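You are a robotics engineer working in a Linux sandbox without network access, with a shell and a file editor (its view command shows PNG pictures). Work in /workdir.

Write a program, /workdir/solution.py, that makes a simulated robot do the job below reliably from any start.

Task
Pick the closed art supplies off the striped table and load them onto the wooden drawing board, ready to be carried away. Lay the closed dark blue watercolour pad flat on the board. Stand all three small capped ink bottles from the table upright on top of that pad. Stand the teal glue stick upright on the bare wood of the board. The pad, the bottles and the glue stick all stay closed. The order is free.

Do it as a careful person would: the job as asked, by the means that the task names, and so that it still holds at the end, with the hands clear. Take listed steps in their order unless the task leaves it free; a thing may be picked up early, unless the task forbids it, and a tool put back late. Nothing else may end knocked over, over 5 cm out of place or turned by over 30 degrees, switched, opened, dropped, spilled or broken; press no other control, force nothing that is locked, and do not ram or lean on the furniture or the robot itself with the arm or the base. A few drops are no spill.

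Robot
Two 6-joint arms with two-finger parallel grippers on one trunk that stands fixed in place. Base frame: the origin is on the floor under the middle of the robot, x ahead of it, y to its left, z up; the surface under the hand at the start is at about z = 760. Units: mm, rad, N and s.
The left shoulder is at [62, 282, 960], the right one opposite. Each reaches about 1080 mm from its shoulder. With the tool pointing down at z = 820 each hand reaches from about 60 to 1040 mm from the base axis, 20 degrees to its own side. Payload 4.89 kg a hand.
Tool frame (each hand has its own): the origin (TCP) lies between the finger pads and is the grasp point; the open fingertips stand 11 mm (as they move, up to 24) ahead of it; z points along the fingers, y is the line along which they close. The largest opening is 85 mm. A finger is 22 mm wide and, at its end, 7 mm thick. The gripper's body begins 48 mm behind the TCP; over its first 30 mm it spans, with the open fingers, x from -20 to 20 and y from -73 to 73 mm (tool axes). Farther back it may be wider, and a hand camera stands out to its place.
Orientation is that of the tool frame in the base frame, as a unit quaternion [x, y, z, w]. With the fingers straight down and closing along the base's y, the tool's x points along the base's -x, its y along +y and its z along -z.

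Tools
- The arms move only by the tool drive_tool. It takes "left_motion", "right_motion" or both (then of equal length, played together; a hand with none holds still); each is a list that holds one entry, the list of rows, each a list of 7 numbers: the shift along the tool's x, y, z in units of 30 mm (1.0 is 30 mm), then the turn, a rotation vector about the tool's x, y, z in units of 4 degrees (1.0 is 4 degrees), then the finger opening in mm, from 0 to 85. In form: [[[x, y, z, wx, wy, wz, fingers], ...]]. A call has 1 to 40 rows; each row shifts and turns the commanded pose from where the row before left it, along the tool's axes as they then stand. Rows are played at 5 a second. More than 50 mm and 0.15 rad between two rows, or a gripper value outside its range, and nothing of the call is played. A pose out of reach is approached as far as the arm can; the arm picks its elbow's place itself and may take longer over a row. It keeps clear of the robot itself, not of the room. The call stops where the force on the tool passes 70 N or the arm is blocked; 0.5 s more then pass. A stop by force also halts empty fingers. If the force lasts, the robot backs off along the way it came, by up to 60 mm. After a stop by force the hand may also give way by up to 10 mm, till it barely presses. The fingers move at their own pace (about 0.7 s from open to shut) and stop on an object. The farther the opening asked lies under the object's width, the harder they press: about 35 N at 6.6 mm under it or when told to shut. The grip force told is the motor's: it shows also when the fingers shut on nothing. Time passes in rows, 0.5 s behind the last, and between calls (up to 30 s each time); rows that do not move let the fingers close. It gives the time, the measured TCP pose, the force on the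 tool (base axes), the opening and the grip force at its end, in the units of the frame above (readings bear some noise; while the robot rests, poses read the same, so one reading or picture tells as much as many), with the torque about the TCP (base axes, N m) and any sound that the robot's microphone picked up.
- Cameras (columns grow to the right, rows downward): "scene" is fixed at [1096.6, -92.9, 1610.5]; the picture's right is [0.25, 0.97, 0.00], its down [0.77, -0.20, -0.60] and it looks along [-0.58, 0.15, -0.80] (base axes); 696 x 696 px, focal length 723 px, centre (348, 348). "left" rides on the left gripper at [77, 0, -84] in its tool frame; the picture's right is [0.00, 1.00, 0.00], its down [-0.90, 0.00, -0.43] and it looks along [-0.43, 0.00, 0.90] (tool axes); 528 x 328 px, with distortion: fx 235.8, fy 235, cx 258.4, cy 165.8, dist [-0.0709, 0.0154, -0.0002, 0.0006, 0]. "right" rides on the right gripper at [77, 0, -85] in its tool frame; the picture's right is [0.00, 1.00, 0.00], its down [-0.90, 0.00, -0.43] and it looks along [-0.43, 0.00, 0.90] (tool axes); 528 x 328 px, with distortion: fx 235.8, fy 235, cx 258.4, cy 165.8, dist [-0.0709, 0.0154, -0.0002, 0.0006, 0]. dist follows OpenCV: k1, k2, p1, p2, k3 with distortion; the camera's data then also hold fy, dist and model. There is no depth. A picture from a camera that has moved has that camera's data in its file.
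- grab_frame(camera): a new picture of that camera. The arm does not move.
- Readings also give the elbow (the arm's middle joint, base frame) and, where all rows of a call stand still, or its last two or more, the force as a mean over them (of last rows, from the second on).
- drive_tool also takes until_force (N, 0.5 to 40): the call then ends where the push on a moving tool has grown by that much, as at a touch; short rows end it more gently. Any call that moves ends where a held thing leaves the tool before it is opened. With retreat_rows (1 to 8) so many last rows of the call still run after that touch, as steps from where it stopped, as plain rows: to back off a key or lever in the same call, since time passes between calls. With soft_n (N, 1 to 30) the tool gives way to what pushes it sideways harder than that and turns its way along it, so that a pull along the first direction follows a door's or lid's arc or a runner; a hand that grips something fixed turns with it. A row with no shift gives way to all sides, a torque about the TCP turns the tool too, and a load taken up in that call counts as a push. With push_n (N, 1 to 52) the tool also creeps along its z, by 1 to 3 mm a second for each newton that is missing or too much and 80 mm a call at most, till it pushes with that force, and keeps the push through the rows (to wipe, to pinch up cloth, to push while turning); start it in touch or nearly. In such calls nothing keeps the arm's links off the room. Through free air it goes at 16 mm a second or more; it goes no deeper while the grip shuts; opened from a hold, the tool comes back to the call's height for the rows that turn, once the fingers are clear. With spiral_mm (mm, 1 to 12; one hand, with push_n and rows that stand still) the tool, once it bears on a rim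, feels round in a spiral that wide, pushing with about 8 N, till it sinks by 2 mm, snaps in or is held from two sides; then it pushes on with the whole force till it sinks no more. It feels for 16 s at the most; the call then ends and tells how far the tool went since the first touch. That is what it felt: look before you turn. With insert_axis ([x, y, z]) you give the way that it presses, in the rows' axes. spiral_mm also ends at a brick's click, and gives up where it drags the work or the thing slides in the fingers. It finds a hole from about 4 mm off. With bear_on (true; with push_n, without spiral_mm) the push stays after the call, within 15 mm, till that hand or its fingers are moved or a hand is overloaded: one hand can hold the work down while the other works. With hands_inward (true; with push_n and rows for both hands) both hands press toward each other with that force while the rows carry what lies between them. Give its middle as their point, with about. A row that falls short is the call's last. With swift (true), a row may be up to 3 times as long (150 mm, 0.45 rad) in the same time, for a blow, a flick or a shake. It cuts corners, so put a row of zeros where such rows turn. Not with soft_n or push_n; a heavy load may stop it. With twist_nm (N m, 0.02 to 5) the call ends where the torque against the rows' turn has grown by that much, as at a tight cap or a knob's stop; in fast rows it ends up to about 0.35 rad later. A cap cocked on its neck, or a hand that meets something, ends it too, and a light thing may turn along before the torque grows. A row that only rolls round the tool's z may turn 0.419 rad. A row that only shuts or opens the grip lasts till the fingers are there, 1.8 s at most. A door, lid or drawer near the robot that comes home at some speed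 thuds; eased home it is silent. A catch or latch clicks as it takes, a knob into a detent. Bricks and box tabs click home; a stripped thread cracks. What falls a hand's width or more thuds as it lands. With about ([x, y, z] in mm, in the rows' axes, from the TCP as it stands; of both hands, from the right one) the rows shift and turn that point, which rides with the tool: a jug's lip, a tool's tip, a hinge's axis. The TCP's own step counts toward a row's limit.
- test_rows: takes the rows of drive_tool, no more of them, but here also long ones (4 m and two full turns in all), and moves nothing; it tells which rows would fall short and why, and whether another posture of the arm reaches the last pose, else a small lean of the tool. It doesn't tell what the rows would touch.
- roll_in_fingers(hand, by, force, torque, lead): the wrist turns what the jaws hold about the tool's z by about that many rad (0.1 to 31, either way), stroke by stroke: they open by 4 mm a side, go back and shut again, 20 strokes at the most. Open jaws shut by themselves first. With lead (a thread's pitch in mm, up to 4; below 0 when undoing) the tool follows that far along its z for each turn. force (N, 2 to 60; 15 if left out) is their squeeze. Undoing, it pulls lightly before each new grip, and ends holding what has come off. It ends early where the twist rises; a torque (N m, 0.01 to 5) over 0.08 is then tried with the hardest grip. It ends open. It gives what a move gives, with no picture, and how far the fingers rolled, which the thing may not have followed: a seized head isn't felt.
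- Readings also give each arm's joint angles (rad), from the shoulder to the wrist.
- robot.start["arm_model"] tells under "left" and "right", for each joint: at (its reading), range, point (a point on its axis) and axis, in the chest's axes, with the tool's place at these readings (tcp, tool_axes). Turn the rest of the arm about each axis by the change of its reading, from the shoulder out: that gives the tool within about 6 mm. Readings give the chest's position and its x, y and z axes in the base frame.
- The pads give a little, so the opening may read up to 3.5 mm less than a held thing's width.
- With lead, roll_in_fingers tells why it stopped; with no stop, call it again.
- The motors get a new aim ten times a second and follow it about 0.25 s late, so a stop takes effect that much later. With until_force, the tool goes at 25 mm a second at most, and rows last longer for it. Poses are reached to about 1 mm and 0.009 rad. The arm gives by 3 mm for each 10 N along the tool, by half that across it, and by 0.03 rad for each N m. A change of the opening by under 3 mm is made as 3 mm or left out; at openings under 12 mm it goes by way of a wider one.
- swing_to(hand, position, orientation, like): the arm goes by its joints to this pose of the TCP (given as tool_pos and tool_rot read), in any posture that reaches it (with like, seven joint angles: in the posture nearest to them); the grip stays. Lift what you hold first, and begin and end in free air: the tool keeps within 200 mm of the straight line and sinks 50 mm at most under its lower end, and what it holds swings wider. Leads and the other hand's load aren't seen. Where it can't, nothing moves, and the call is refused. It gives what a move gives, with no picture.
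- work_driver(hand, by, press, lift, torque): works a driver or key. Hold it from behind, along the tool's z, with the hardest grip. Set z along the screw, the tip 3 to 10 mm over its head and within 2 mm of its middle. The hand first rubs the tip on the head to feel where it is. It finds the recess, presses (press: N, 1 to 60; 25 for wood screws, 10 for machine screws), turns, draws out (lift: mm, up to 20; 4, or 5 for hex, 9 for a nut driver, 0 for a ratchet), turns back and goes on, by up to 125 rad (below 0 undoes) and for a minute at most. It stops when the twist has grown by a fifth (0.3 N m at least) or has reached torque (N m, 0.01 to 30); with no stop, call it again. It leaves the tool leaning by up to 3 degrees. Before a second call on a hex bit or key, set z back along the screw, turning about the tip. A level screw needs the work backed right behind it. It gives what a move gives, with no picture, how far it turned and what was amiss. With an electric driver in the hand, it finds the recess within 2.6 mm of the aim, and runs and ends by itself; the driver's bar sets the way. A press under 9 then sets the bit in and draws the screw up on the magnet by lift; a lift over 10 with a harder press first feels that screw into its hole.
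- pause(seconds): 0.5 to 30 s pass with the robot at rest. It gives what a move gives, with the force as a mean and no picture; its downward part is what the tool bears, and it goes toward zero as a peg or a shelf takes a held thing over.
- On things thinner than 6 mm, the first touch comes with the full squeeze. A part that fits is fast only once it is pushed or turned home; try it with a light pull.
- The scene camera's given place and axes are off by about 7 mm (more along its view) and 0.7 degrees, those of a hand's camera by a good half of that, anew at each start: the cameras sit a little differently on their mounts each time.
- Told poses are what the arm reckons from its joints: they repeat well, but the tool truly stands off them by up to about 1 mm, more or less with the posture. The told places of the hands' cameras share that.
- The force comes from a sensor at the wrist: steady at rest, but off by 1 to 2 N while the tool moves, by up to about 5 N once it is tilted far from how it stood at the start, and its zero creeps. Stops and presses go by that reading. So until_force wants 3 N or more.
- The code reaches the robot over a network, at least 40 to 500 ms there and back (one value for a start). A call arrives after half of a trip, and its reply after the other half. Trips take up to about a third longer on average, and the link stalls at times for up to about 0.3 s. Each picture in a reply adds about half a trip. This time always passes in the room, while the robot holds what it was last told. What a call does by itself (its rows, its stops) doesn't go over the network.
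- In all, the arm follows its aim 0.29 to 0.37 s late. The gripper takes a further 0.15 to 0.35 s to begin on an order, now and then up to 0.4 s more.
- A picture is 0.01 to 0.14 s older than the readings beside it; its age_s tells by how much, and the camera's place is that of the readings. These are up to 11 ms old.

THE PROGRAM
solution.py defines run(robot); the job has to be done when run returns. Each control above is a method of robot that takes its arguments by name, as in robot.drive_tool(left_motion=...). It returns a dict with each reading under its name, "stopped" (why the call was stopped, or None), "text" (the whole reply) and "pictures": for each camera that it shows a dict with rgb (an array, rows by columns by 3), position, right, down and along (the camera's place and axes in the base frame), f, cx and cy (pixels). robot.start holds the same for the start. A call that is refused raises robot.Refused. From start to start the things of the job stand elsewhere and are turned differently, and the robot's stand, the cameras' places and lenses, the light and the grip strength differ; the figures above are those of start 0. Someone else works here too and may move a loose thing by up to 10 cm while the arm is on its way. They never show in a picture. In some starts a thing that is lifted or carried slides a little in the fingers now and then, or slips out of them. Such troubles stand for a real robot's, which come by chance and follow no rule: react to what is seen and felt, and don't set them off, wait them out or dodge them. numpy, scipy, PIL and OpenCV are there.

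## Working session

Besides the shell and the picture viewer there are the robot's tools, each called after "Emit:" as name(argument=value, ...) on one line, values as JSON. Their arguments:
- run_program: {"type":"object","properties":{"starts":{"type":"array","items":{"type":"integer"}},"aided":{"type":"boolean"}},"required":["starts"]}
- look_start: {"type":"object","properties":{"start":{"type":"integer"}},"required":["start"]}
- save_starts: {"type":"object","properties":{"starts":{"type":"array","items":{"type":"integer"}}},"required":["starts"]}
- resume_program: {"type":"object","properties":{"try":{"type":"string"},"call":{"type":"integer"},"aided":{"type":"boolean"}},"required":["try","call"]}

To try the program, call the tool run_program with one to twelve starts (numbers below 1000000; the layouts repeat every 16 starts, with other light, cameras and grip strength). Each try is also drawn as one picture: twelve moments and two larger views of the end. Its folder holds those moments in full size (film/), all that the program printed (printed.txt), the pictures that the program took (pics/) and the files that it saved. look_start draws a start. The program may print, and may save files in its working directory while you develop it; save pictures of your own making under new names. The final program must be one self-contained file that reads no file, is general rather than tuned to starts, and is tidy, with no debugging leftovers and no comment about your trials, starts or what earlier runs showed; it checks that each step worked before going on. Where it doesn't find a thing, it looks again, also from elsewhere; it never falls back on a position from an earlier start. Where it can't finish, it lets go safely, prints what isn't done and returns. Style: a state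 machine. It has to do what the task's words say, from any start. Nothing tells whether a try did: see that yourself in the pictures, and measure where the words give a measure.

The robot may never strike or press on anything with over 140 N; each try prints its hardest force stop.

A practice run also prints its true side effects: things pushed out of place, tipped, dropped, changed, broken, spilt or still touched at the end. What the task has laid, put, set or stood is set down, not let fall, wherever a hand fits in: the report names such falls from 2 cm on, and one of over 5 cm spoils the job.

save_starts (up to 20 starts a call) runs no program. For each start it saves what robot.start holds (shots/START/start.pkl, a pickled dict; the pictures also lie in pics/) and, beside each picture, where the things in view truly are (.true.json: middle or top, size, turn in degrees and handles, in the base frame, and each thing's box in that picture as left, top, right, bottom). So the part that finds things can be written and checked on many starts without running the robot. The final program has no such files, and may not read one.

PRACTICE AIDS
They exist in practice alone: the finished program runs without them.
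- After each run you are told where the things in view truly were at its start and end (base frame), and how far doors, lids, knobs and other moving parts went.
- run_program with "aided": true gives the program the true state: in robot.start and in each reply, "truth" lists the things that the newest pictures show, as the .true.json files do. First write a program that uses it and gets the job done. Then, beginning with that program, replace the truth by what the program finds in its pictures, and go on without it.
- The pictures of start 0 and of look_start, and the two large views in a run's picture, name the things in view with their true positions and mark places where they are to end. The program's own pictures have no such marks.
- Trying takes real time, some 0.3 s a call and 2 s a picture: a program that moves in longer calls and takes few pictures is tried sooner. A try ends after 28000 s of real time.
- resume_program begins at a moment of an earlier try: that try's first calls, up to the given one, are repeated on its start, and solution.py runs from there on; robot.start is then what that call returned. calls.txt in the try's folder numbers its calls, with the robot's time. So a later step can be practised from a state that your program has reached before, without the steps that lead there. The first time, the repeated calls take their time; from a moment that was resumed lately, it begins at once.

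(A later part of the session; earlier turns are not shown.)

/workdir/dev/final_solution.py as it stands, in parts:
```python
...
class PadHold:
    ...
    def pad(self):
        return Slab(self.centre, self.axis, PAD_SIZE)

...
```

```bash
cd /workdir && sed -n 1,330p solution.py
```

```text
"""Loads a watercolour pad, three ink bottles and a glue stick onto a drawing board.

The hand cameras survey the table, one move is planned and made, and the table is surveyed again.
The pad is wider than the jaws, so both hands press it between them; the other things are gripped by one hand.
Lengths are in mm, angles in rad, forces in N, all in the robot's base frame.
"""
from collections import Counter
from dataclasses import dataclass, field, replace
from enum import Enum, auto
from itertools import islice, product

import cv2
import numpy as np
from scipy.optimize import least_squares
from scipy.spatial.transform import Rotation

UP = np.array([0.0, 0.0, 1.0])
DEG = np.pi / 180
HANDS = ("left", "right")
SIDE = {"left": 1, "right": -1}
OTHER = {"left": "right", "right": "left"}
TABLE_Z = 760.0
WIDE_OPEN = 85.0


def unit(angle):
    return np.array([np.cos(angle), np.sin(angle), 0.0])


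def flat(point, z=0.0):
    return np.array([point[0], point[1], z], float)


def apart(a, b):
    return float(np.hypot(a[0] - b[0], a[1] - b[1]))


def wrap(angle, period=2 * np.pi):
    return (angle + period / 2) % period - period / 2


RIM = np.array([unit(k * np.pi / 10)[:2] for k in range(20)])


def circle(centre, axis, radius):
    side = np.array([axis[2], 0.0, -axis[0]]) if abs(axis[1]) < 0.8 else np.array([0.0, axis[2], -axis[1]])
    side /= np.linalg.norm(side)
    return centre + radius * RIM @ np.array([side, np.cross(axis, side)])


# ---------------------------------------------------------------- things

@dataclass(eq=False)
class Slab:
    """A flat box; `centre` is the middle of its underside, `yaw` the way of its length."""
    centre: np.ndarray
    yaw: float
    size: tuple

    @property
    def top(self):
        return self.centre[2] + self.size[2]

    def point(self, along, across):
        return flat(self.centre, self.top) + along * unit(self.yaw) + across * unit(self.yaw + np.pi / 2)

    def corners(self):
        return np.array([self.point(a * self.size[0] / 2, b * self.size[1] / 2)
                         for a, b in ((1, 1), (-1, 1), (-1, -1), (1, -1))])

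    def inset(self, points):
        """How far points lie inside the outline, seen from above; negative outside."""
        d = np.asarray(points) - self.centre
        return np.minimum(self.size[0] / 2 - np.abs(d @ unit(self.yaw)),
                          self.size[1] / 2 - np.abs(d @ unit(self.yaw + np.pi / 2)))

    def distance(self, points):
        return np.maximum(-self.inset(points), points[..., 2] - self.top)


@dataclass(frozen=True)
class Kind:
    """A turned shape as a stack of (bottom, top, radius, colour) parts, and the height at which it is gripped."""
    name: str
    parts: tuple
    grip_height: float = 0.0

    @property
    def radius(self):
        return max(part[2] for part in self.parts)

    @property
    def height(self):
        return self.parts[-1][1]


@dataclass(eq=False)
class Round:
    """A bottle, stick or jar; `axis` runs from the middle of its foot to its cap."""
    kind: Kind
    foot: np.ndarray
    axis: np.ndarray = field(default_factory=UP.copy)

    @property
    def upright(self):
        return self.axis[2] > 0.95

    @property
    def centre(self):
        return self.foot + self.axis * self.kind.height / 2

    @property
    def yaw(self):
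        return np.arctan2(self.axis[1], self.axis[0])

    @property
    def floor(self):
        return self.foot[2] - self.kind.radius * (not self.upright)

    def balls(self):
        """The thing as balls (x, y, z, radius) along its axis."""
        heights = np.linspace(0.5 * self.kind.radius, self.kind.height - 0.7 * self.kind.radius, 5)
        return np.column_stack([self.foot + heights[:, None] * self.axis, np.full(5, self.kind.radius)])

    def rims(self, grow=0.0):
        """Points on the two rims of each part."""
        return np.array([np.vstack([circle(self.foot + self.axis * height, self.axis, radius + grow)
                                    for height in (bottom - grow, top + grow)])
                         for bottom, top, radius, _ in self.kind.parts])

    def distance(self, points):
        d = points - self.centre
        along = d @ self.axis
        radial = np.linalg.norm(d - along[..., None] * self.axis, axis=-1)
        nearest = np.inf
        for bottom, top, radius, _ in self.kind.parts:
            out, over = radial - radius, np.abs(along + (self.kind.height - top - bottom) / 2) - (top - bottom) / 2
            nearest = np.minimum(nearest, np.hypot(np.maximum(out, 0), np.maximum(over, 0))
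                                 + np.minimum(np.maximum(out, over), 0))
        return nearest


PAD_SIZE = (180.0, 132.0, 12.5)
BOARD_SIZE = (360.0, 270.0, 6.0)
BOTTLE = Kind("ink bottle", ((0, 42, 21, "object"), (42, 63, 14, "black")), 30)
GLUE = Kind("glue stick", ((0, 59, 12.3, "white"), (59, 97, 12.3, "teal")), 64)
JAR = Kind("rinsing jar", ((0, 122, 58, "green"),))
WANTED = {BOTTLE: 3, GLUE: 1}
EDGE_MARGIN = 27.0


@dataclass
class Scene:
    board: Slab = None
    pad: Slab = None
    supplies: list = field(default_factory=list)
    jars: list = field(default_factory=list)
    bare_table: list = field(default_factory=list)

    def slabs(self):
        return [slab for slab in (self.pad, self.board) if slab]

    def floor_at(self, point, within=0.0):
        return max([slab.top for slab in self.slabs() if slab.inset(point) > -within], default=TABLE_Z)

    def obstacles(self, but=None):
        return [thing for thing in self.supplies + self.jars if thing is not but]

    def pad_is_laid(self):
        return bool(self.pad and self.board) and self.board.inset(self.pad.corners()).min() > 6

    def is_placed(self, thing):
        if not (thing.upright and self.pad and self.board):
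            return False
        if thing.kind is BOTTLE:
            return self.pad.inset(thing.foot) > EDGE_MARGIN
        return self.board.inset(thing.foot) > EDGE_MARGIN and self.pad.inset(thing.foot) < -EDGE_MARGIN

    def all_found(self):
        return len(self.slabs()) == 2 and len(self.supplies) == sum(WANTED.values())

    def undone(self):
        left = Counter(WANTED) - Counter(thing.kind for thing in self.supplies if self.is_placed(thing))
        return (["the pad is not on the board"] * (not self.pad_is_laid())
                + [f"{count} x {kind.name} not standing in place" for kind, count in left.items()])


# ---------------------------------------------------------------- the arms' geometry

@dataclass
class Pose:
    """A tool pose with level jaws: the camera is on the `heading` side, and the hand tips to it by `lean`."""
    pos: np.ndarray
    heading: float = np.pi
    lean: float = 0.0

    @property
    def axes(self):
        out, c, s = unit(self.heading), np.cos(self.lean), np.sin(self.lean)
        x, z = c * out - s * UP, -s * out - c * UP
        return np.column_stack([x, unit(self.heading - np.pi / 2), z])

    def shifted(self, by):
        return replace(self, pos=self.pos + by)

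    def at_height(self, z):
        return replace(self, pos=flat(self.pos, z))

    def toward(self, other, share):
        return Pose(self.pos + share * (other.pos - self.pos), self.heading + share * (other.heading - self.heading),
                    self.lean + share * (other.lean - self.lean))


UPPER_ARM, FOREARM, WRIST_OFFSET, WRIST_LINK, TOOL_LENGTH = 425.0, 392.0, 134.0, 100.0, 242.0


def shoulder(hand):
    return np.array([60.0, 420.0 * SIDE[hand], 960.0])


def bearing(hand, point):
    """The way in which the arm's plane points when its wrist is over this point."""
    d = point - shoulder(hand)
    return np.arctan2(d[1], d[0]) + SIDE[hand] * np.arcsin(min(1.0, WRIST_OFFSET / np.hypot(d[0], d[1])))


def arm_balls(hand, pose):
    """The arm's links as balls (x, y, z, radius), or None where the pose is out of reach."""
    base, z = shoulder(hand), pose.axes[:, 2]
    wrist = pose.pos - TOOL_LENGTH * z
    plane = bearing(hand, wrist)
    ahead, left = unit(plane), unit(plane + np.pi / 2)
    link = np.cross(z, left)
    link /= np.linalg.norm(link)
    knuckle = wrist - WRIST_LINK * link
    out, rise = (knuckle - base) @ ahead, knuckle[2] - base[2]
    span = np.hypot(out, rise)
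    if not 170 < span < UPPER_ARM + FOREARM - 12 or out < 60 or not 14 * DEG < pose.heading - plane < 346 * DEG:
        return None
    lift = np.arctan2(rise, out) + np.arccos((UPPER_ARM ** 2 + span ** 2 - FOREARM ** 2) / (2 * UPPER_ARM * span))
    elbow = base + UPPER_ARM * (np.cos(lift) * ahead + np.sin(lift) * UP)
    inward = -SIDE[hand] * left * WRIST_OFFSET
    links = ((base + inward, elbow + inward, 60, 7), (elbow, knuckle - inward, 48, 8),
             (knuckle - 1.15 * inward, knuckle, 48, 4), (knuckle - 20 * link, wrist, 46, 3),
             (wrist - 20 * z, wrist + 130 * z, 42, 5))
    return np.vstack([np.column_stack([np.linspace(a, b, n), np.full(n, r)]) for a, b, r, n in links])


def tip_reach(opening):
    """How far the fingertips stand ahead of the TCP."""
    return 11 + 13 * (1 - (opening / WIDE_OPEN) ** 2.5)


def hand_balls(pose, opening):
    """Fingers, knuckles, palm and camera as balls (x, y, z, radius)."""
    half, tip = opening / 2, tip_reach(opening)
    balls = [(x, s * (half + 4), z, 4) for s in (-1, 1) for x in (-7, 0, 7) for z in (tip - 4, tip - 12, tip - 22)]
    balls += [(x, s * (half + 9), tip - 34, 9) for s in (-1, 1) for x in (-5, 5)]
    balls += [(x, s * (half + 15), tip - 48, 12) for s in (-1, 1) for x in (-7, 7)]
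    balls += [(x, s * y, z, 12) for s in (-1, 1) for x in (-8, 8) for y, z in ((61, -60), (61, -80), (40, -62))]
    balls += [(0, y, -68, 20) for y in (-20, 0, 20)]
    balls += [(83, y, -95, 20) for y in (-5, 5)] + [(55, 0, -110, 10), (-40, 0, -88, 22)]
    balls = np.array(balls, float)
    return np.column_stack([pose.pos + balls[:, :3] @ pose.axes.T, balls[:, 3]])


def clearance(balls, things):
    return min([float(np.min(t.distance(balls[:, :3]) - balls[:, 3])) for t in things], default=np.inf)


def gap_between(a, b):
    return float(np.min(np.linalg.norm(a[:, None, :3] - b[None, :, :3], axis=-1) - a[:, None, 3] - b[None, :, 3]))


def pose_clearance(hand, pose, opening, things):
    """The room that hand and arm leave around the things; minus infinity where the pose can't be taken."""
    arm = arm_balls(hand, pose)
    if arm is None or np.min(arm[:, 2] - arm[:, 3]) < TABLE_Z + 45:
        return -np.inf
    return clearance(np.vstack([arm, hand_balls(pose, opening)]), things)


def steps_between(a, b, step, turn=0.13):
    count = max(np.linalg.norm(b.pos - a.pos) / step, (abs(b.heading - a.heading) + abs(b.lean - a.lean)) / turn)
    return max(1, int(np.ceil(count)))


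def polyline(poses, step, turn=0.13):
    """Poses at most one step apart that lead through the given ones, the first left out."""
    path = []
    for a, b in zip(poses, poses[1:]):
        count = steps_between(a, b, step, turn)
        path += [a.toward(b, (i + 1) / count) for i in range(count)]
    return path


# ---------------------------------------------------------------- moving

class Arms:
    """Plays paths of poses as drive_tool rows, and keeps the newest readings and the commanded frames."""

    def __init__(self, robot):
        self.robot = robot
        self.reading = robot.start
        self.opening = dict.fromkeys(HANDS, WIDE_OPEN)
        self.aim = {hand: self.frame(hand) for hand in HANDS}

    def frame(self, hand):
        return (np.array(self.reading[hand + "_tool_pos"], float),
                Rotation.from_quat(self.reading[hand + "_tool_rot"]).as_matrix())

    def pose(self, hand):
        pos, axes = self.frame(hand)[0], self.aim[hand][1]
        plane = bearing(hand, pos - TOOL_LENGTH * axes[:, 2])
        heading = plane + (np.arctan2(axes[1, 1], axes[0, 1]) + np.pi / 2 - plane) % (2 * np.pi)
        return Pose(pos, heading, float(np.arctan2(-axes[:, 2] @ unit(heading), -axes[2, 2])))

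    def width(self, hand):
        return self.reading[hand + "_grip_width"]

    def force(self, hand):
        return np.array(self.reading[hand + "_force"], float)

    def rows(self, hand, path):
        pos, axes = self.aim[hand]
        rows = []
        for pose in path:
            shift = axes.T @ (pose.pos - pos) / 30
            turn = Rotation.from_matrix(axes.T @ pose.axes).as_rotvec() / (4 * DEG)
            rows.append([*map(float, shift), *map(float, turn), float(self.opening[hand])])
```

Emit:
run_program(starts=[640008,650009,660010,670011,680008,690009,700010,710011,720013,730014,740015,750000])

```text
start 640008: the program ran to its end; ended at 306 s after 176 calls; force stops 0; side effects: none; picture: runs/037_start640008/film.png
truly, at the start (base frame, mm): small watercolour block middle [532.0, -125.0, 765.0], turned 27.0 degrees; drawing board middle [622.0, 275.0, 763.0], turned 3.0 degrees; red ink bottle middle [570.0, -260.0, 791.0], turned -90.0 degrees; green ink bottle middle [680.0, -300.0, 791.0], turned -90.0 degrees; blue ink bottle middle [700.0, 0.0, 791.0], turned -90.0 degrees; glue stick middle [767.0, -17.0, 808.0], turned 9.0 degrees; lid middle [680.0, -300.0, 818.0], turned -90.0 degrees; lid middle [570.0, -260.0, 818.0], turned -90.0 degrees; lid middle [700.0, 0.0, 818.0], turned -90.0 degrees; mixing dish middle [795.0, -410.0, 767.0], turned -87.0 degrees; measuring jug middle [795.0, -640.0, 832.0], turned -98.0 degrees; small watercolour block cover middle [533.0, -126.0, 772.0], turned to -0.0 degrees (shut 0.0, open 180.0); mixing flap middle [840.0, -215.0, 772.0], turned to 180.0 degrees (shut 0.0, open 180.0); sponge middle [940.0, -400.0, 776.0]; pearl green pan middle [910.0, -253.0, 767.0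], turned -90.0 degrees; mint pan middle [932.0, -301.0, 767.0], turned -90.0 degrees
truly, at the end (base frame, mm): small watercolour block middle [621.0, 275.0, 771.0], turned 93.0 degrees; drawing board middle [622.0, 275.0, 763.0], turned 3.0 degrees; red ink bottle middle [646.0, 274.0, 809.0], turned -67.0 degrees; green ink bottle middle [600.0, 221.0, 809.0], turned -48.0 degrees; blue ink bottle middle [594.0, 324.0, 809.0], turned -63.0 degrees; glue stick middle [766.0, 186.0, 814.0], turned 23.0 degrees; lid middle [594.0, 324.0, 836.0], turned -63.0 degrees; lid middle [646.0, 274.0, 836.0], turned -67.0 degrees; lid middle [600.0, 221.0, 836.0], turned -48.0 degrees; small watercolour block cover middle [622.0, 275.0, 778.0], turned to -0.0 degrees (shut 0.0, open 180.0)
truly, parts that move: small watercolour block cover turns from 0 (shut) to 180 (open) degrees: -0 at the start, -0 to -0 on the way, -0 at the end; mixing flap turns from 0 (shut) to 180 (open) degrees: 180 at the start, 180 to 180 on the way, 180 at the end; brush drawer slides from 0 (shut) to 300 (open) mm: 0 at the start, 0 to 0 on the way, 0 at the end; tube drawer slides from 0 (shut) to 300 (open) mm: 0 at the start, 0 to 0 on the way, 0 at the end
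Done.

start 650009: the program ran to its end; ended at 252 s after 138 calls; force stops 0; side effects: none; picture: runs/037_start650009/film.png
truly, at the start (base frame, mm): small watercolour block middle [486.0, -62.0, 765.0], turned 0.0 degrees; drawing board middle [576.0, 184.0, 763.0], turned -178.0 degrees; red ink bottle middle [520.0, -260.0, 791.0], turned -90.0 degrees; green ink bottle middle [630.0, -300.0, 791.0], turned -90.0 degrees; blue ink bottle middle [650.0, 0.0, 791.0], turned -90.0 degrees; glue stick middle [828.0, 245.0, 808.0], turned 166.0 degrees; lid middle [520.0, -260.0, 818.0], turned -90.0 degrees; lid middle [630.0, -300.0, 818.0], turned -90.0 degrees; small watercolour block cover middle [486.0, -64.0, 772.0], turned to -0.0 degrees (shut 0.0, open 180.0); lid middle [650.0, 0.0, 818.0], turned -90.0 degrees; mixing flap middle [790.0, -215.0, 772.0], turned to 180.0 degrees (shut 0.0, open 180.0); paper towel middle [770.0, -145.0, 760.0], its own corners [[717.0, -64.0, 761.0], [690.0, -201.0, 760.0], [823.0, -227.0, 760.0], [849.0, -89.0, 761.0]], 0% lying open; mixing dish middle [745.0, -410.0, 767.0], turned -87.0 degrees; silver pan middle [860.0, -221.0, 767.0], turned -90.0 degrees; pearl blue pan middle [860.0, -237.0, 767.0], turned -90.0 degrees; bright gold pan middle [861.0, -205.0, 767.0], turned -90.0 degrees
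truly, at the end (base frame, mm): small watercolour block middle [575.0, 184.0, 771.0], turned 92.0 degrees; drawing board middle [576.0, 184.0, 763.0], turned -178.0 degrees; red ink bottle middle [602.0, 184.0, 809.0], turned -114.0 degrees; green ink bottle middle [551.0, 129.0, 809.0], turned -51.0 degrees; blue ink bottle middle [548.0, 234.0, 809.0], turned -71.0 degrees; glue stick middle [714.0, 253.0, 814.0], turned 166.0 degrees; lid middle [548.0, 234.0, 836.0], turned -71.0 degrees; lid middle [602.0, 184.0, 836.0], turned -114.0 degrees; lid middle [551.0, 129.0, 836.0], turned -51.0 degrees; small watercolour block cover middle [576.0, 184.0, 778.0], turned to -0.0 degrees (shut 0.0, open 180.0); paper towel middle [770.0, -145.0, 760.0], its own corners [[717.0, -64.0, 761.0], [690.0, -201.0, 760.0], [823.0, -227.0, 760.0], [849.0, -89.0, 761.0]], 0% lying open
truly, parts that move: small watercolour block cover turns from 0 (shut) to 180 (open) degrees: -0 at the start, -0 to -0 on the way, -0 at the end; mixing flap turns from 0 (shut) to 180 (open) degrees: 180 at the start, 180 to 180 on the way, 180 at the end; brush drawer slides from 0 (shut) to 300 (open) mm: 0 at the start, 0 to 0 on the way, 0 at the end
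Done.

start 660010: the program ran to its end; ended at 234 s after 139 calls; force stops 0; side effects: none; picture: runs/037_start660010/film.png
truly, at the start (base frame, mm): small watercolour block middle [561.0, -68.0, 765.0], turned -9.0 degrees; drawing board middle [581.0, 389.0, 763.0], turned 93.0 degrees; red ink bottle middle [570.0, -260.0, 791.0], turned -90.0 degrees; green ink bottle middle [680.0, -300.0, 791.0], turned -90.0 degrees; blue ink bottle middle [700.0, 0.0, 791.0], turned -90.0 degrees; glue stick middle [1068.0, 211.0, 808.0], turned -47.0 degrees; lid middle [570.0, -260.0, 818.0], turned -90.0 degrees; lid middle [680.0, -300.0, 818.0], turned -90.0 degrees; small watercolour block cover middle [561.0, -70.0, 772.0], turned to -0.0 degrees (shut 0.0, open 180.0); lid middle [700.0, 0.0, 818.0], turned -90.0 degrees; mixing flap middle [840.0, -215.0, 772.0], turned to 180.0 degrees (shut 0.0, open 180.0); paper towel middle [820.0, -145.0, 760.0], its own corners [[767.0, -64.0, 761.0], [740.0, -201.0, 760.0], [873.0, -227.0, 760.0], [899.0, -89.0, 761.0]], 0% lying open; blank sheet middle [825.0, 590.0, 760.0], its own corners [[745.0, 667.0, 761.0], [756.0, 502.0, 761.0], [906.0, 513.0, 761.0], [894.0, 677.0, 761.0]], 0% lying open; mixing dish middle [795.0, -410.0, 767.0], turned -87.0 degrees; silver pan middle [910.0, -221.0, 767.0], turned -90.0 degrees; bright gold pan middle [911.0, -205.0, 767.0], turned -90.0 degrees
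truly, at the end (base frame, mm): small watercolour block middle [624.0, 329.0, 771.0], turned 93.0 degrees; drawing board middle [581.0, 389.0, 763.0], turned 93.0 degrees; red ink bottle middle [648.0, 329.0, 809.0], turned -59.0 degrees; green ink bottle middle [600.0, 274.0, 809.0], turned -37.0 degrees; blue ink bottle middle [595.0, 378.0, 809.0], turned -57.0 degrees; glue stick middle [637.0, 497.0, 814.0], turned -26.0 degrees; lid middle [595.0, 378.0, 836.0], turned -57.0 degrees; lid middle [600.0, 274.0, 836.0], turned -37.0 degrees; lid middle [648.0, 329.0, 836.0], turned -59.0 degrees; small watercolour block cover middle [625.0, 329.0, 778.0], turned to -0.0 degrees (shut 0.0, open 180.0)
truly, parts that move: small watercolour block cover turns from 0 (shut) to 180 (open) degrees: -0 at the start, -0 to -0 on the way, -0 at the end; mixing flap turns from 0 (shut) to 180 (open) degrees: 180 at the start, 180 to 180 on the way, 180 at the end; brush drawer slides from 0 (shut) to 300 (open) mm: 0 at the start, 0 to 0 on the way, 0 at the end; tube drawer slides from 0 (shut) to 300 (open) mm: 0 at the start, 0 to 0 on the way, 0 at the end; water mister trigger turns from 0 (shut) to 20 (open) degrees: -0 at the start, -0 to -0 on the way, -0 at the end
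Done.

start 670011: the program ran to its end; ended at 233 s after 138 calls; force stops 0; side effects: none; picture: runs/037_start670011/film.png
truly, at the start (base frame, mm): small watercolour block middle [491.0, -134.0, 765.0], turned 116.0 degrees; drawing board middle [539.0, 240.0, 763.0], turned -101.0 degrees; red ink bottle middle [520.0, -310.0, 791.0], turned -90.0 degrees; green ink bottle middle [630.0, -350.0, 791.0], turned -90.0 degrees; blue ink bottle middle [650.0, -50.0, 791.0], turned -90.0 degrees; glue stick middle [769.0, 245.0, 808.0], turned 110.0 degrees; lid middle [630.0, -350.0, 818.0], turned -90.0 degrees; lid middle [520.0, -310.0, 818.0], turned -90.0 degrees; mixing dish middle [745.0, -460.0, 767.0], turned -87.0 degrees; mixing flap middle [790.0, -265.0, 772.0], turned to 180.0 degrees (shut 0.0, open 180.0); small watercolour block cover middle [492.0, -133.0, 772.0], turned to -0.0 degrees (shut 0.0, open 180.0); paper towel middle [770.0, -195.0, 760.0], its own corners [[717.0, -114.0, 761.0], [690.0, -251.0, 760.0], [823.0, -277.0, 760.0], [849.0, -139.0, 761.0]], 0% lying open; lid middle [650.0, -50.0, 818.0], turned -90.0 degrees; pearl green pan middle [860.0, -303.0, 767.0], turned -90.0 degrees; pearl blue pan middle [860.0, -287.0, 767.0], turned -90.0 degrees; silver pan middle [860.0, -271.0, 767.0], turned -90.0 degrees
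truly, at the end (base frame, mm): small watercolour block middle [526.0, 178.0, 771.0], turned 79.0 degrees; drawing board middle [539.0, 240.0, 763.0], turned -101.0 degrees; red ink bottle middle [552.0, 170.0, 809.0], turned 13.0 degrees; green ink bottle middle [492.0, 131.0, 809.0], turned -42.0 degrees; blue ink bottle middle [511.0, 233.0, 809.0], turned -65.0 degrees; glue stick middle [621.0, 331.0, 814.0], turned 118.0 degrees; lid middle [511.0, 233.0, 836.0], turned -65.0 degrees; lid middle [552.0, 170.0, 836.0], turned 13.0 degrees; lid middle [492.0, 131.0, 836.0], turned -42.0 degrees; small watercolour block cover middle [527.0, 178.0, 778.0], turned to -0.0 degrees (shut 0.0, open 180.0); paper towel middle [770.0, -195.0, 760.0], its own corners [[717.0, -114.0, 761.0], [690.0, -251.0, 760.0], [823.0, -277.0, 760.0], [849.0, -139.0, 761.0]], 0% lying open
truly, parts that move: mixing flap turns from 0 (shut) to 180 (open) degrees: 180 at the start, 180 to 180 on the way, 180 at the end; small watercolour block cover turns from 0 (shut) to 180 (open) degrees: -0 at the start, -0 to -0 on the way, -0 at the end
Done.

start 680008: the program ran to its end; ended at 278 s after 139 calls; force stops 0; side effects: none; picture: runs/037_start680008/film.png
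truly, at the start (base frame, mm): small watercolour block middle [532.0, -125.0, 765.0], turned 27.0 degrees; drawing board middle [622.0, 275.0, 763.0], turned 3.0 degrees; red ink bottle middle [570.0, -260.0, 791.0], turned -90.0 degrees; green ink bottle middle [680.0, -300.0, 791.0], turned -90.0 degrees; blue ink bottle middle [700.0, 0.0, 791.0], turned -90.0 degrees; glue stick middle [767.0, -17.0, 808.0], turned 9.0 degrees; lid middle [680.0, -300.0, 818.0], turned -90.0 degrees; lid middle [570.0, -260.0, 818.0], turned -90.0 degrees; mixing dish middle [795.0, -410.0, 767.0], turned -87.0 degrees; lid middle [700.0, 0.0, 818.0], turned -90.0 degrees; small watercolour block cover middle [533.0, -126.0, 772.0], turned to -0.0 degrees (shut 0.0, open 180.0); measuring jug middle [795.0, -640.0, 832.0], turned -98.0 degrees; mixing flap middle [840.0, -215.0, 772.0], turned to 180.0 degrees (shut 0.0, open 180.0); flower painting middle [893.0, 30.0, 761.0], its own corners [[814.0, 112.0, 762.0], [825.0, -57.0, 763.0], [970.0, -50.0, 762.0], [964.0, 115.0, 762.0]], 0% lying open; paper towel middle [820.0, -145.0, 760.0], its own corners [[767.0, -64.0, 761.0], [740.0, -201.0, 760.0], [873.0, -227.0, 760.0], [899.0, -89.0, 761.0]], 0% lying open; sponge middle [940.0, -400.0, 776.0]
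truly, at the end (base frame, mm): small watercolour block middle [622.0, 275.0, 771.0], turned 93.0 degrees; drawing board middle [622.0, 275.0, 763.0], turned 3.0 degrees; red ink bottle middle [648.0, 274.0, 809.0], turned -64.0 degrees; green ink bottle middle [600.0, 219.0, 809.0], turned -41.0 degrees; blue ink bottle middle [594.0, 323.0, 809.0], turned -67.0 degrees; glue stick middle [765.0, 186.0, 814.0], turned 24.0 degrees; lid middle [594.0, 323.0, 836.0], turned -67.0 degrees; lid middle [600.0, 219.0, 836.0], turned -41.0 degrees; lid middle [648.0, 274.0, 836.0], turned -64.0 degrees; small watercolour block cover middle [623.0, 275.0, 778.0], turned to -0.0 degrees (shut 0.0, open 180.0)
truly, parts that move: small watercolour block cover turns from 0 (shut) to 180 (open) degrees: -0 at the start, -0 to -0 on the way, -0 at the end; mixing flap turns from 0 (shut) to 180 (open) degrees: 180 at the start, 180 to 180 on the way, 180 at the end; tube drawer slides from 0 (shut) to 300 (open) mm: 0 at the start, 0 to 0 on the way, 0 at the end; brush drawer slides from 0 (shut) to 300 (open) mm: 0 at the start, 0 to 0 on the way, 0 at the end
Done.

start 690009: the program ran to its end; ended at 222 s after 138 calls; force stops 0; side effects: none; picture: runs/037_start690009/film.png
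truly, at the start (base frame, mm): small watercolour block middle [486.0, -62.0, 765.0], turned 0.0 degrees; drawing board middle [576.0, 184.0, 763.0], turned -178.0 degrees; red ink bottle middle [520.0, -260.0, 791.0], turned -90.0 degrees; green ink bottle middle [630.0, -300.0, 791.0], turned -90.0 degrees; blue ink bottle middle [650.0, 0.0, 791.0], turned -90.0 degrees; glue stick middle [828.0, 245.0, 808.0], turned 166.0 degrees; lid middle [520.0, -260.0, 818.0], turned -90.0 degrees; lid middle [650.0, 0.0, 818.0], turned -90.0 degrees; lid middle [630.0, -300.0, 818.0], turned -90.0 degrees; flower painting middle [843.0, 30.0, 761.0], its own corners [[764.0, 112.0, 762.0], [775.0, -57.0, 763.0], [920.0, -50.0, 762.0], [914.0, 115.0, 762.0]], 0% lying open; small watercolour block cover middle [486.0, -64.0, 772.0], turned to -0.0 degrees (shut 0.0, open 180.0); kneaded eraser middle [964.0, 208.0, 766.0]; round brush middle [1000.0, 344.0, 764.0], turned -2.0 degrees; mop brush middle [1000.0, 387.0, 766.0], turned 3.0 degrees; rinsing jar middle [995.0, 11.0, 820.0], turned -86.0 degrees; mixing flap middle [790.0, -215.0, 772.0], turned to 180.0 degrees (shut 0.0, open 180.0)
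truly, at the end (base frame, mm): small watercolour block middle [574.0, 182.0, 771.0], turned 92.0 degrees; drawing board middle [576.0, 184.0, 763.0], turned -178.0 degrees; red ink bottle middle [599.0, 180.0, 809.0], turned -115.0 degrees; green ink bottle middle [552.0, 127.0, 809.0], turned -51.0 degrees; blue ink bottle middle [546.0, 231.0, 809.0], turned -71.0 degrees; glue stick middle [713.0, 253.0, 814.0], turned 166.0 degrees; lid middle [546.0, 231.0, 836.0], turned -71.0 degrees; lid middle [599.0, 180.0, 836.0], turned -115.0 degrees; lid middle [552.0, 127.0, 836.0], turned -51.0 degrees; small watercolour block cover middle [576.0, 182.0, 778.0], turned to -0.0 degrees (shut 0.0, open 180.0); paper towel middle [770.0, -145.0, 760.0], its own corners [[717.0, -64.0, 761.0], [690.0, -201.0, 760.0], [823.0, -227.0, 760.0], [849.0, -89.0, 761.0]], 0% lying open
truly, parts that move: small watercolour block cover turns from 0 (shut) to 180 (open) degrees: -0 at the start, -0 to -0 on the way, -0 at the end; mixing flap turns from 0 (shut) to 180 (open) degrees: 180 at the start, 180 to 180 on the way, 180 at the end; brush drawer slides from 0 (shut) to 300 (open) mm: 0 at the start, 0 to 0 on the way, 0 at the end
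Done.

start 700010: the program ran to its end; ended at 245 s after 139 calls; force stops 0; side effects: none; picture: runs/037_start700010/film.png
truly, at the start (base frame, mm): small watercolour block middle [561.0, -68.0, 765.0], turned -9.0 degrees; drawing board middle [581.0, 389.0, 763.0], turned 93.0 degrees; red ink bottle middle [570.0, -260.0, 791.0], turned -90.0 degrees; green ink bottle middle [680.0, -300.0, 791.0], turned -90.0 degrees; blue ink bottle middle [700.0, 0.0, 791.0], turned -90.0 degrees; glue stick middle [1068.0, 211.0, 808.0], turned -47.0 degrees; lid middle [570.0, -260.0, 818.0], turned -90.0 degrees; lid middle [680.0, -300.0, 818.0], turned -90.0 degrees; lid middle [700.0, 0.0, 818.0], turned -90.0 degrees; small watercolour block cover middle [561.0, -70.0, 772.0], turned to -0.0 degrees (shut 0.0, open 180.0); mixing flap middle [840.0, -215.0, 772.0], turned to 180.0 degrees (shut 0.0, open 180.0); paper towel middle [820.0, -145.0, 760.0], its own corners [[767.0, -64.0, 761.0], [740.0, -201.0, 760.0], [873.0, -227.0, 760.0], [899.0, -89.0, 761.0]], 0% lying open; mixing dish middle [795.0, -410.0, 767.0], turned -87.0 degrees; bright gold pan middle [911.0, -205.0, 767.0], turned -90.0 degrees; silver pan middle [910.0, -221.0, 767.0], turned -90.0 degrees; pale gold pan middle [911.0, -189.0, 767.0], turned -90.0 degrees
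truly, at the end (base frame, mm): small watercolour block middle [625.0, 329.0, 771.0], turned 93.0 degrees; drawing board middle [581.0, 389.0, 763.0], turned 93.0 degrees; red ink bottle middle [652.0, 334.0, 809.0], turned -62.0 degrees; green ink bottle middle [602.0, 274.0, 809.0], turned -42.0 degrees; blue ink bottle middle [598.0, 379.0, 809.0], turned -63.0 degrees; glue stick middle [637.0, 496.0, 814.0], turned -32.0 degrees; lid middle [598.0, 379.0, 836.0], turned -63.0 degrees; lid middle [602.0, 274.0, 836.0], turned -42.0 degrees; lid middle [652.0, 334.0, 836.0], turned -62.0 degrees; small watercolour block cover middle [626.0, 329.0, 778.0], turned to -0.0 degrees (shut 0.0, open 180.0)
truly, parts that move: small watercolour block cover turns from 0 (shut) to 180 (open) degrees: -0 at the start, -0 to -0 on the way, -0 at the end; mixing flap turns from 0 (shut) to 180 (open) degrees: 180 at the start, 180 to 180 on the way, 180 at the end; brush drawer slides from 0 (shut) to 300 (open) mm: 0 at the start, 0 to 0 on the way, 0 at the end; tube drawer slides from 0 (shut) to 300 (open) mm: 0 at the start, 0 to 0 on the way, 0 at the end; water mister trigger turns from 0 (shut) to 20 (open) degrees: -0 at the start, -0 to -0 on the way, -0 at the end
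The ink bottle slid 28 mm down in the fingers.
The glue stick slid 32 mm down in the fingers.
Done.

start 710011: the program ran to its end; ended at 215 s after 138 calls; force stops 0; side effects: none; picture: runs/037_start710011/film.png
truly, at the start (base frame, mm): small watercolour block middle [491.0, -134.0, 765.0], turned 116.0 degrees; drawing board middle [539.0, 240.0, 763.0], turned -101.0 degrees; red ink bottle middle [520.0, -310.0, 791.0], turned -90.0 degrees; green ink bottle middle [630.0, -350.0, 791.0], turned -90.0 degrees; blue ink bottle middle [650.0, -50.0, 791.0], turned -90.0 degrees; glue stick middle [769.0, 245.0, 808.0], turned 110.0 degrees; lid middle [520.0, -310.0, 818.0], turned -90.0 degrees; lid middle [630.0, -350.0, 818.0], turned -90.0 degrees; lid middle [650.0, -50.0, 818.0], turned -90.0 degrees; small watercolour block cover middle [492.0, -133.0, 772.0], turned to -0.0 degrees (shut 0.0, open 180.0); mixing flap middle [790.0, -265.0, 772.0], turned to 180.0 degrees (shut 0.0, open 180.0); paper towel middle [770.0, -195.0, 760.0], its own corners [[717.0, -114.0, 761.0], [690.0, -251.0, 760.0], [823.0, -277.0, 760.0], [849.0, -139.0, 761.0]], 0% lying open; mixing dish middle [745.0, -460.0, 767.0], turned -87.0 degrees; flower painting middle [843.0, -20.0, 761.0], its own corners [[764.0, 62.0, 762.0], [775.0, -107.0, 763.0], [920.0, -100.0, 762.0], [914.0, 65.0, 762.0]], 0% lying open
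truly, at the end (base frame, mm): small watercolour block middle [526.0, 180.0, 771.0], turned 79.0 degrees; drawing board middle [539.0, 240.0, 763.0], turned -101.0 degrees; red ink bottle middle [551.0, 174.0, 809.0], turned 14.0 degrees; green ink bottle middle [491.0, 134.0, 809.0], turned -42.0 degrees; blue ink bottle middle [511.0, 236.0, 809.0], turned -64.0 degrees; glue stick middle [621.0, 331.0, 814.0], turned 118.0 degrees; lid middle [511.0, 236.0, 836.0], turned -64.0 degrees; lid middle [551.0, 174.0, 836.0], turned 14.0 degrees; lid middle [491.0, 134.0, 836.0], turned -42.0 degrees; small watercolour block cover middle [527.0, 179.0, 778.0], turned to -0.0 degrees (shut 0.0, open 180.0); paper towel middle [770.0, -195.0, 760.0], its own corners [[717.0, -114.0, 761.0], [690.0, -251.0, 760.0], [823.0, -277.0, 760.0], [849.0, -139.0, 761.0]], 0% lying open
truly, parts that move: small watercolour block cover turns from 0 (shut) to 180 (open) degrees: -0 at the start, -0 to -0 on the way, -0 at the end; mixing flap turns from 0 (shut) to 180 (open) degrees: 180 at the start, 180 to 180 on the way, 180 at the end
Done.

start 720013: the program ran to its end; ended at 336 s after 176 calls; force stops 0; side effects: none; picture: runs/037_start720013/film.png
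truly, at the start (base frame, mm): small watercolour block middle [535.0, -66.0, 765.0], turned -25.0 degrees; drawing board middle [584.0, 442.0, 763.0], turned -95.0 degrees; red ink bottle middle [570.0, -210.0, 791.0], turned -90.0 degrees; green ink bottle middle [680.0, -250.0, 791.0], turned -90.0 degrees; blue ink bottle middle [700.0, 50.0, 791.0], turned -90.0 degrees; glue stick middle [798.0, 195.0, 808.0], turned -26.0 degrees; lid middle [680.0, -250.0, 818.0], turned -90.0 degrees; lid middle [570.0, -210.0, 818.0], turned -90.0 degrees; mixing dish middle [795.0, -360.0, 767.0], turned -87.0 degrees; mixing flap middle [840.0, -165.0, 772.0], turned to 180.0 degrees (shut 0.0, open 180.0); paper towel middle [820.0, -95.0, 760.0], its own corners [[767.0, -14.0, 761.0], [740.0, -151.0, 760.0], [873.0, -177.0, 760.0], [899.0, -39.0, 761.0]], 0% lying open; pearl green pan middle [910.0, -203.0, 767.0], turned -90.0 degrees; pearl blue pan middle [910.0, -187.0, 767.0], turned -90.0 degrees; silver pan middle [910.0, -171.0, 767.0], turned -90.0 degrees; mint pan middle [932.0, -251.0, 767.0], turned -90.0 degrees; lime pan middle [932.0, -235.0, 767.0], turned -90.0 degrees
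truly, at the end (base frame, mm): small watercolour block middle [580.0, 381.0, 771.0], turned -95.0 degrees; drawing board middle [584.0, 442.0, 763.0], turned -95.0 degrees; red ink bottle middle [604.0, 377.0, 809.0], turned -69.0 degrees; green ink bottle middle [549.0, 330.0, 809.0], turned -45.0 degrees; blue ink bottle middle [558.0, 434.0, 809.0], turned -104.0 degrees; glue stick middle [657.0, 541.0, 814.0], turned 4.0 degrees; lid middle [549.0, 330.0, 836.0], turned -45.0 degrees; lid middle [558.0, 434.0, 836.0], turned -104.0 degrees; lid middle [604.0, 377.0, 836.0], turned -69.0 degrees; small watercolour block cover middle [578.0, 381.0, 778.0], turned to -0.0 degrees (shut 0.0, open 180.0)
truly, parts that move: mixing flap turns from 0 (shut) to 180 (open) degrees: 180 at the start, 180 to 180 on the way, 180 at the end; small watercolour block cover turns from 0 (shut) to 180 (open) degrees: -0 at the start, -0 to -0 on the way, -0 at the end; tube drawer slides from 0 (shut) to 300 (open) mm: 0 at the start, 0 to 0 on the way, 0 at the end; brush drawer slides from 0 (shut) to 300 (open) mm: 0 at the start, 0 to 0 on the way, 0 at the end
The ink bottle slipped out of the fingers.
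The ink bottle slipped out of the fingers.
Done.

start 730014: the program ran to its end; ended at 251 s after 138 calls; force stops 0; side effects: none; picture: runs/037_start730014/film.png
truly, at the start (base frame, mm): small watercolour block middle [540.0, -46.0, 765.0], turned -41.0 degrees; drawing board middle [632.0, 322.0, 763.0], turned -171.0 degrees; red ink bottle middle [570.0, -260.0, 791.0], turned -90.0 degrees; green ink bottle middle [680.0, -300.0, 791.0], turned -90.0 degrees; blue ink bottle middle [700.0, 0.0, 791.0], turned -90.0 degrees; glue stick middle [976.0, 273.0, 808.0], turned -23.0 degrees; lid middle [570.0, -260.0, 818.0], turned -90.0 degrees; lid middle [680.0, -300.0, 818.0], turned -90.0 degrees; small watercolour block cover middle [539.0, -47.0, 772.0], turned to -0.0 degrees (shut 0.0, open 180.0); lid middle [700.0, 0.0, 818.0], turned -90.0 degrees; paper towel middle [820.0, -145.0, 760.0], its own corners [[767.0, -64.0, 761.0], [740.0, -201.0, 760.0], [873.0, -227.0, 760.0], [899.0, -89.0, 761.0]], 0% lying open; mixing flap middle [840.0, -215.0, 772.0], turned to 180.0 degrees (shut 0.0, open 180.0)
truly, at the end (base frame, mm): small watercolour block middle [591.0, 315.0, 771.0], turned -81.0 degrees; drawing board middle [632.0, 322.0, 763.0], turned -171.0 degrees; red ink bottle middle [613.0, 320.0, 809.0], turned -58.0 degrees; green ink bottle middle [573.0, 263.0, 809.0], turned -44.0 degrees; blue ink bottle middle [556.0, 363.0, 809.0], turned -58.0 degrees; glue stick middle [785.0, 249.0, 814.0], turned -26.0 degrees; lid middle [556.0, 363.0, 836.0], turned -58.0 degrees; lid middle [613.0, 320.0, 836.0], turned -58.0 degrees; lid middle [573.0, 263.0, 836.0], turned -44.0 degrees; small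 watercolour block cover middle [589.0, 315.0, 778.0], turned to -0.0 degrees (shut 0.0, open 180.0)
truly, parts that move: small watercolour block cover turns from 0 (shut) to 180 (open) degrees: -0 at the start, -0 to -0 on the way, -0 at the end; mixing flap turns from 0 (shut) to 180 (open) degrees: 180 at the start, 180 to 180 on the way, 180 at the end; brush drawer slides from 0 (shut) to 300 (open) mm: 0 at the start, 0 to 0 on the way, 0 at the end; tube drawer slides from 0 (shut) to 300 (open) mm: 0 at the start, 0 to 0 on the way, 0 at the end
Done.

start 740015: the program ran to its end; ended at 292 s after 178 calls; force stops 0; side effects: none; picture: runs/037_start740015/film.png
truly, at the start (base frame, mm): small watercolour block middle [539.0, -43.0, 765.0], turned 170.0 degrees; drawing board middle [574.0, 332.0, 763.0], turned 79.0 degrees; red ink bottle middle [570.0, -210.0, 791.0], turned -90.0 degrees; green ink bottle middle [680.0, -250.0, 791.0], turned -90.0 degrees; blue ink bottle middle [700.0, 50.0, 791.0], turned -90.0 degrees; glue stick middle [899.0, 263.0, 808.0], turned -24.0 degrees; lid middle [570.0, -210.0, 818.0], turned -90.0 degrees; lid middle [700.0, 50.0, 818.0], turned -90.0 degrees; lid middle [680.0, -250.0, 818.0], turned -90.0 degrees; small watercolour block cover middle [539.0, -42.0, 772.0], turned to -0.0 degrees (shut 0.0, open 180.0); flower painting middle [893.0, 80.0, 761.0], its own corners [[814.0, 162.0, 762.0], [825.0, -7.0, 763.0], [970.0, 0.0, 762.0], [964.0, 165.0, 762.0]], 0% lying open; paper towel middle [820.0, -95.0, 760.0], its own corners [[767.0, -14.0, 761.0], [740.0, -151.0, 760.0], [873.0, -177.0, 760.0], [899.0, -39.0, 761.0]], 0% lying open; kneaded eraser middle [1014.0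, 258.0, 766.0]; mixing flap middle [840.0, -165.0, 772.0], turned to 180.0 degrees (shut 0.0, open 180.0)
truly, at the end (base frame, mm): small watercolour block middle [561.0, 272.0, 771.0], turned 79.0 degrees; drawing board middle [574.0, 332.0, 763.0], turned 79.0 degrees; red ink bottle middle [588.0, 265.0, 809.0], turned 5.0 degrees; green ink bottle middle [527.0, 224.0, 809.0], turned -49.0 degrees; blue ink bottle middle [546.0, 327.0, 809.0], turned -66.0 degrees; glue stick middle [656.0, 424.0, 814.0], turned -10.0 degrees; lid middle [546.0, 327.0, 836.0], turned -66.0 degrees; lid middle [588.0, 265.0, 836.0], turned 5.0 degrees; lid middle [527.0, 224.0, 836.0], turned -49.0 degrees; small watercolour block cover middle [562.0, 272.0, 778.0], turned to -0.0 degrees (shut 0.0, open 180.0)
truly, parts that move: small watercolour block cover turns from 0 (shut) to 180 (open) degrees: -0 at the start, -0 to -0 on the way, -0 at the end; mixing flap turns from 0 (shut) to 180 (open) degrees: 180 at the start, 180 to 180 on the way, 180 at the end; brush drawer slides from 0 (shut) to 300 (open) mm: 0 at the start, 0 to 0 on the way, 0 at the end; tube drawer slides from 0 (shut) to 300 (open) mm: 0 at the start, 0 to 0 on the way, 0 at the end
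Done.

start 750000: the program ran to its end; ended at 211 s after 138 calls; force stops 0; side effects: none; picture: runs/037_start750000/film.png
truly, at the start (base frame, mm): small watercolour block middle [515.0, -100.0, 765.0], turned 0.0 degrees; drawing board middle [655.0, 258.0, 763.0], turned 85.0 degrees; red ink bottle middle [570.0, -260.0, 791.0], turned -90.0 degrees; green ink bottle middle [680.0, -300.0, 791.0], turned -90.0 degrees; blue ink bottle middle [700.0, 0.0, 791.0], turned -90.0 degrees; glue stick middle [849.0, 287.0, 808.0], turned 36.0 degrees; lid middle [570.0, -260.0, 818.0], turned -90.0 degrees; lid middle [680.0, -300.0, 818.0], turned -90.0 degrees; lid middle [700.0, 0.0, 818.0], turned -90.0 degrees; small watercolour block cover middle [515.0, -102.0, 772.0], turned to -0.0 degrees (shut 0.0, open 180.0); mixing flap middle [840.0, -215.0, 772.0], turned to 180.0 degrees (shut 0.0, open 180.0); paper towel middle [820.0, -145.0, 760.0], its own corners [[767.0, -64.0, 761.0], [740.0, -201.0, 760.0], [873.0, -227.0, 760.0], [899.0, -89.0, 761.0]], 0% lying open; mixing dish middle [795.0, -410.0, 767.0], turned -87.0 degrees; bright gold pan middle [911.0, -205.0, 767.0], turned -90.0 degrees; silver pan middle [910.0, -221.0, 767.0], turned -90.0 degrees; pale gold pan middle [911.0, -189.0, 767.0], turned -90.0 degrees
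truly, at the end (base frame, mm): small watercolour block middle [650.0, 197.0, 771.0], turned 85.0 degrees; drawing board middle [655.0, 258.0, 763.0], turned 85.0 degrees; red ink bottle middle [677.0, 195.0, 809.0], turned -121.0 degrees; green ink bottle middle [619.0, 146.0, 809.0], turned -47.0 degrees; blue ink bottle middle [628.0, 251.0, 809.0], turned -71.0 degrees; glue stick middle [727.0, 357.0, 814.0], turned 41.0 degrees; lid middle [628.0, 251.0, 836.0], turned -71.0 degrees; lid middle [677.0, 195.0, 836.0], turned -121.0 degrees; lid middle [619.0, 146.0, 836.0], turned -47.0 degrees; small watercolour block cover middle [651.0, 197.0, 778.0], turned to -0.0 degrees (shut 0.0, open 180.0)
truly, parts that move: small watercolour block cover turns from 0 (shut) to 180 (open) degrees: -0 at the start, -0 to -0 on the way, -0 at the end; mixing flap turns from 0 (shut) to 180 (open) degrees: 180 at the start, 180 to 180 on the way, 180 at the end; brush drawer slides from 0 (shut) to 300 (open) mm: 0 at the start, 0 to 0 on the way, 0 at the end; tube drawer slides from 0 (shut) to 300 (open) mm: 0 at the start, 0 to 0 on the way, 0 at the end
Done.
```

```bash
cd /workdir && md5sum solution.py dev/final_solution.py && cat > /tmp/chk37.py <<'E'
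import numpy as np
# start: board(x,y,yaw), pad(x,y,z,yaw), bottles(x,y,z), glue(x,y,z) from the run's true end places
D={
640008:((622,275,3),(621,275,771,93),[(646,274,809),(600,221,809),(594,324,809)],(766,186,814)),
650009:((576,184,-178),(575,184,771,92),[(602,184,809),(551,129,809),(548,234,809)],(714,253,814)),
660010:((581,389,93),(624,329,771,93),[(648,329,809),(600,274,809),(595,378,809)],(637,497,814)),
670011:((539,240,-101),(526,178,771,79),[(552,170,809),(492,131,809),(511,233,809)],(621,331,814)),
680008:((622,275,3),(622,275,771,93),[(648,274,809),(600,219,809),(594,323,809)],(765,186,814)),
690009:((576,184,-178),(574,182,771,92),[(599,180,809),(552,127,809),(546,231,809)],(713,253,814)),
700010:((581,389,93),(625,329,771,93),[(652,334,809),(602,274,809),(598,379,809)],(637,496,814)),
710011:((539,240,-101),(526,180,771,79),[(551,174,809),(491,134,809),(511,236,809)],(621,331,814)),
720013:((584,442,-95),(580,381,771,-95),[(604,377,809),(549,330,809),(558,434,809)],(657,541,814)),
730014:((632,322,-171),(591,315,771,-81),[(613,320,809),(573,263,809),(556,363,809)],(785,249,814)),
740015:((574,332,79),(561,272,771,79),[(588,265,809),(527,224,809),(546,327,809)],(656,424,814)),
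750000:((655,258,85),(650,197,771,85),[(677,195,809),(619,146,809),(628,251,809)],(727,357,814))}
def u(a): a=np.radians(a); return np.array([np.cos(a),np.sin(a)])
def inset(c,yaw,size,p):
    d=np.array(p[:2])-np.array(c[:2]); return min(size[0]/2-abs(d@u(yaw)),size[1]/2-abs(d@u(yaw+90)))
for s,(b,p,bs,g) in D.items():
    cs=[np.array(p[:2])+i*90*u(p[3])+j*66*u(p[3]+90) for i in(-1,1) for j in(-1,1)]
    print(s,'pad inside board %.0f'%min(inset(b,b[2],(360,270),c) for c in cs),
      '| bottle rim inside pad %.0f'%(min(inset(p,p[3],(180,132),x) for x in bs)-21),
      '| glue rim inside board %.0f'%(inset(b,b[2],(360,270),g)-12.3),'off pad %.0f'%(-inset(p,p[3],(180,132),g)-12.3))
E
python3 /tmp/chk37.py; for s in 640008 720013 740015 700010; do echo "== $s"; cat runs/037_start$s/printed.txt; done
```

```text
e3a3732d2f8cd73bf1cde8be2bbbce3f  solution.py
e3a3732d2f8cd73bf1cde8be2bbbce3f  dev/final_solution.py
640008 pad inside board 45 | bottle rim inside pad 16 | glue rim inside board 26 off pad 62
650009 pad inside board 45 | bottle rim inside pad 15 | glue rim inside board 27 off pad 63
660010 pad inside board 28 | bottle rim inside pad 15 | glue rim inside board 61 off pad 65
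670011 pad inside board 27 | bottle rim inside pad 16 | glue rim inside board 60 off pad 66
680008 pad inside board 45 | bottle rim inside pad 14 | glue rim inside board 26 off pad 60
690009 pad inside board 43 | bottle rim inside pad 15 | glue rim inside board 28 off pad 63
700010 pad inside board 28 | bottle rim inside pad 15 | glue rim inside board 61 off pad 64
710011 pad inside board 29 | bottle rim inside pad 17 | glue rim inside board 60 off pad 64
720013 pad inside board 29 | bottle rim inside pad 15 | glue rim inside board 59 off pad 64
730014 pad inside board 44 | bottle rim inside pad 16 | glue rim inside board 27 off pad 103
740015 pad inside board 29 | bottle rim inside pad 15 | glue rim inside board 60 off pad 65
750000 pad inside board 29 | bottle rim inside pad 15 | glue rim inside board 60 off pad 64
== 640008
Done.
== 720013
The ink bottle slipped out of the fingers.
The ink bottle slipped out of the fingers.
Done.
== 740015
Done.
== 700010
The ink bottle slid 28 mm down in the fingers.
The glue stick slid 32 mm down in the fingers.
Done.
```

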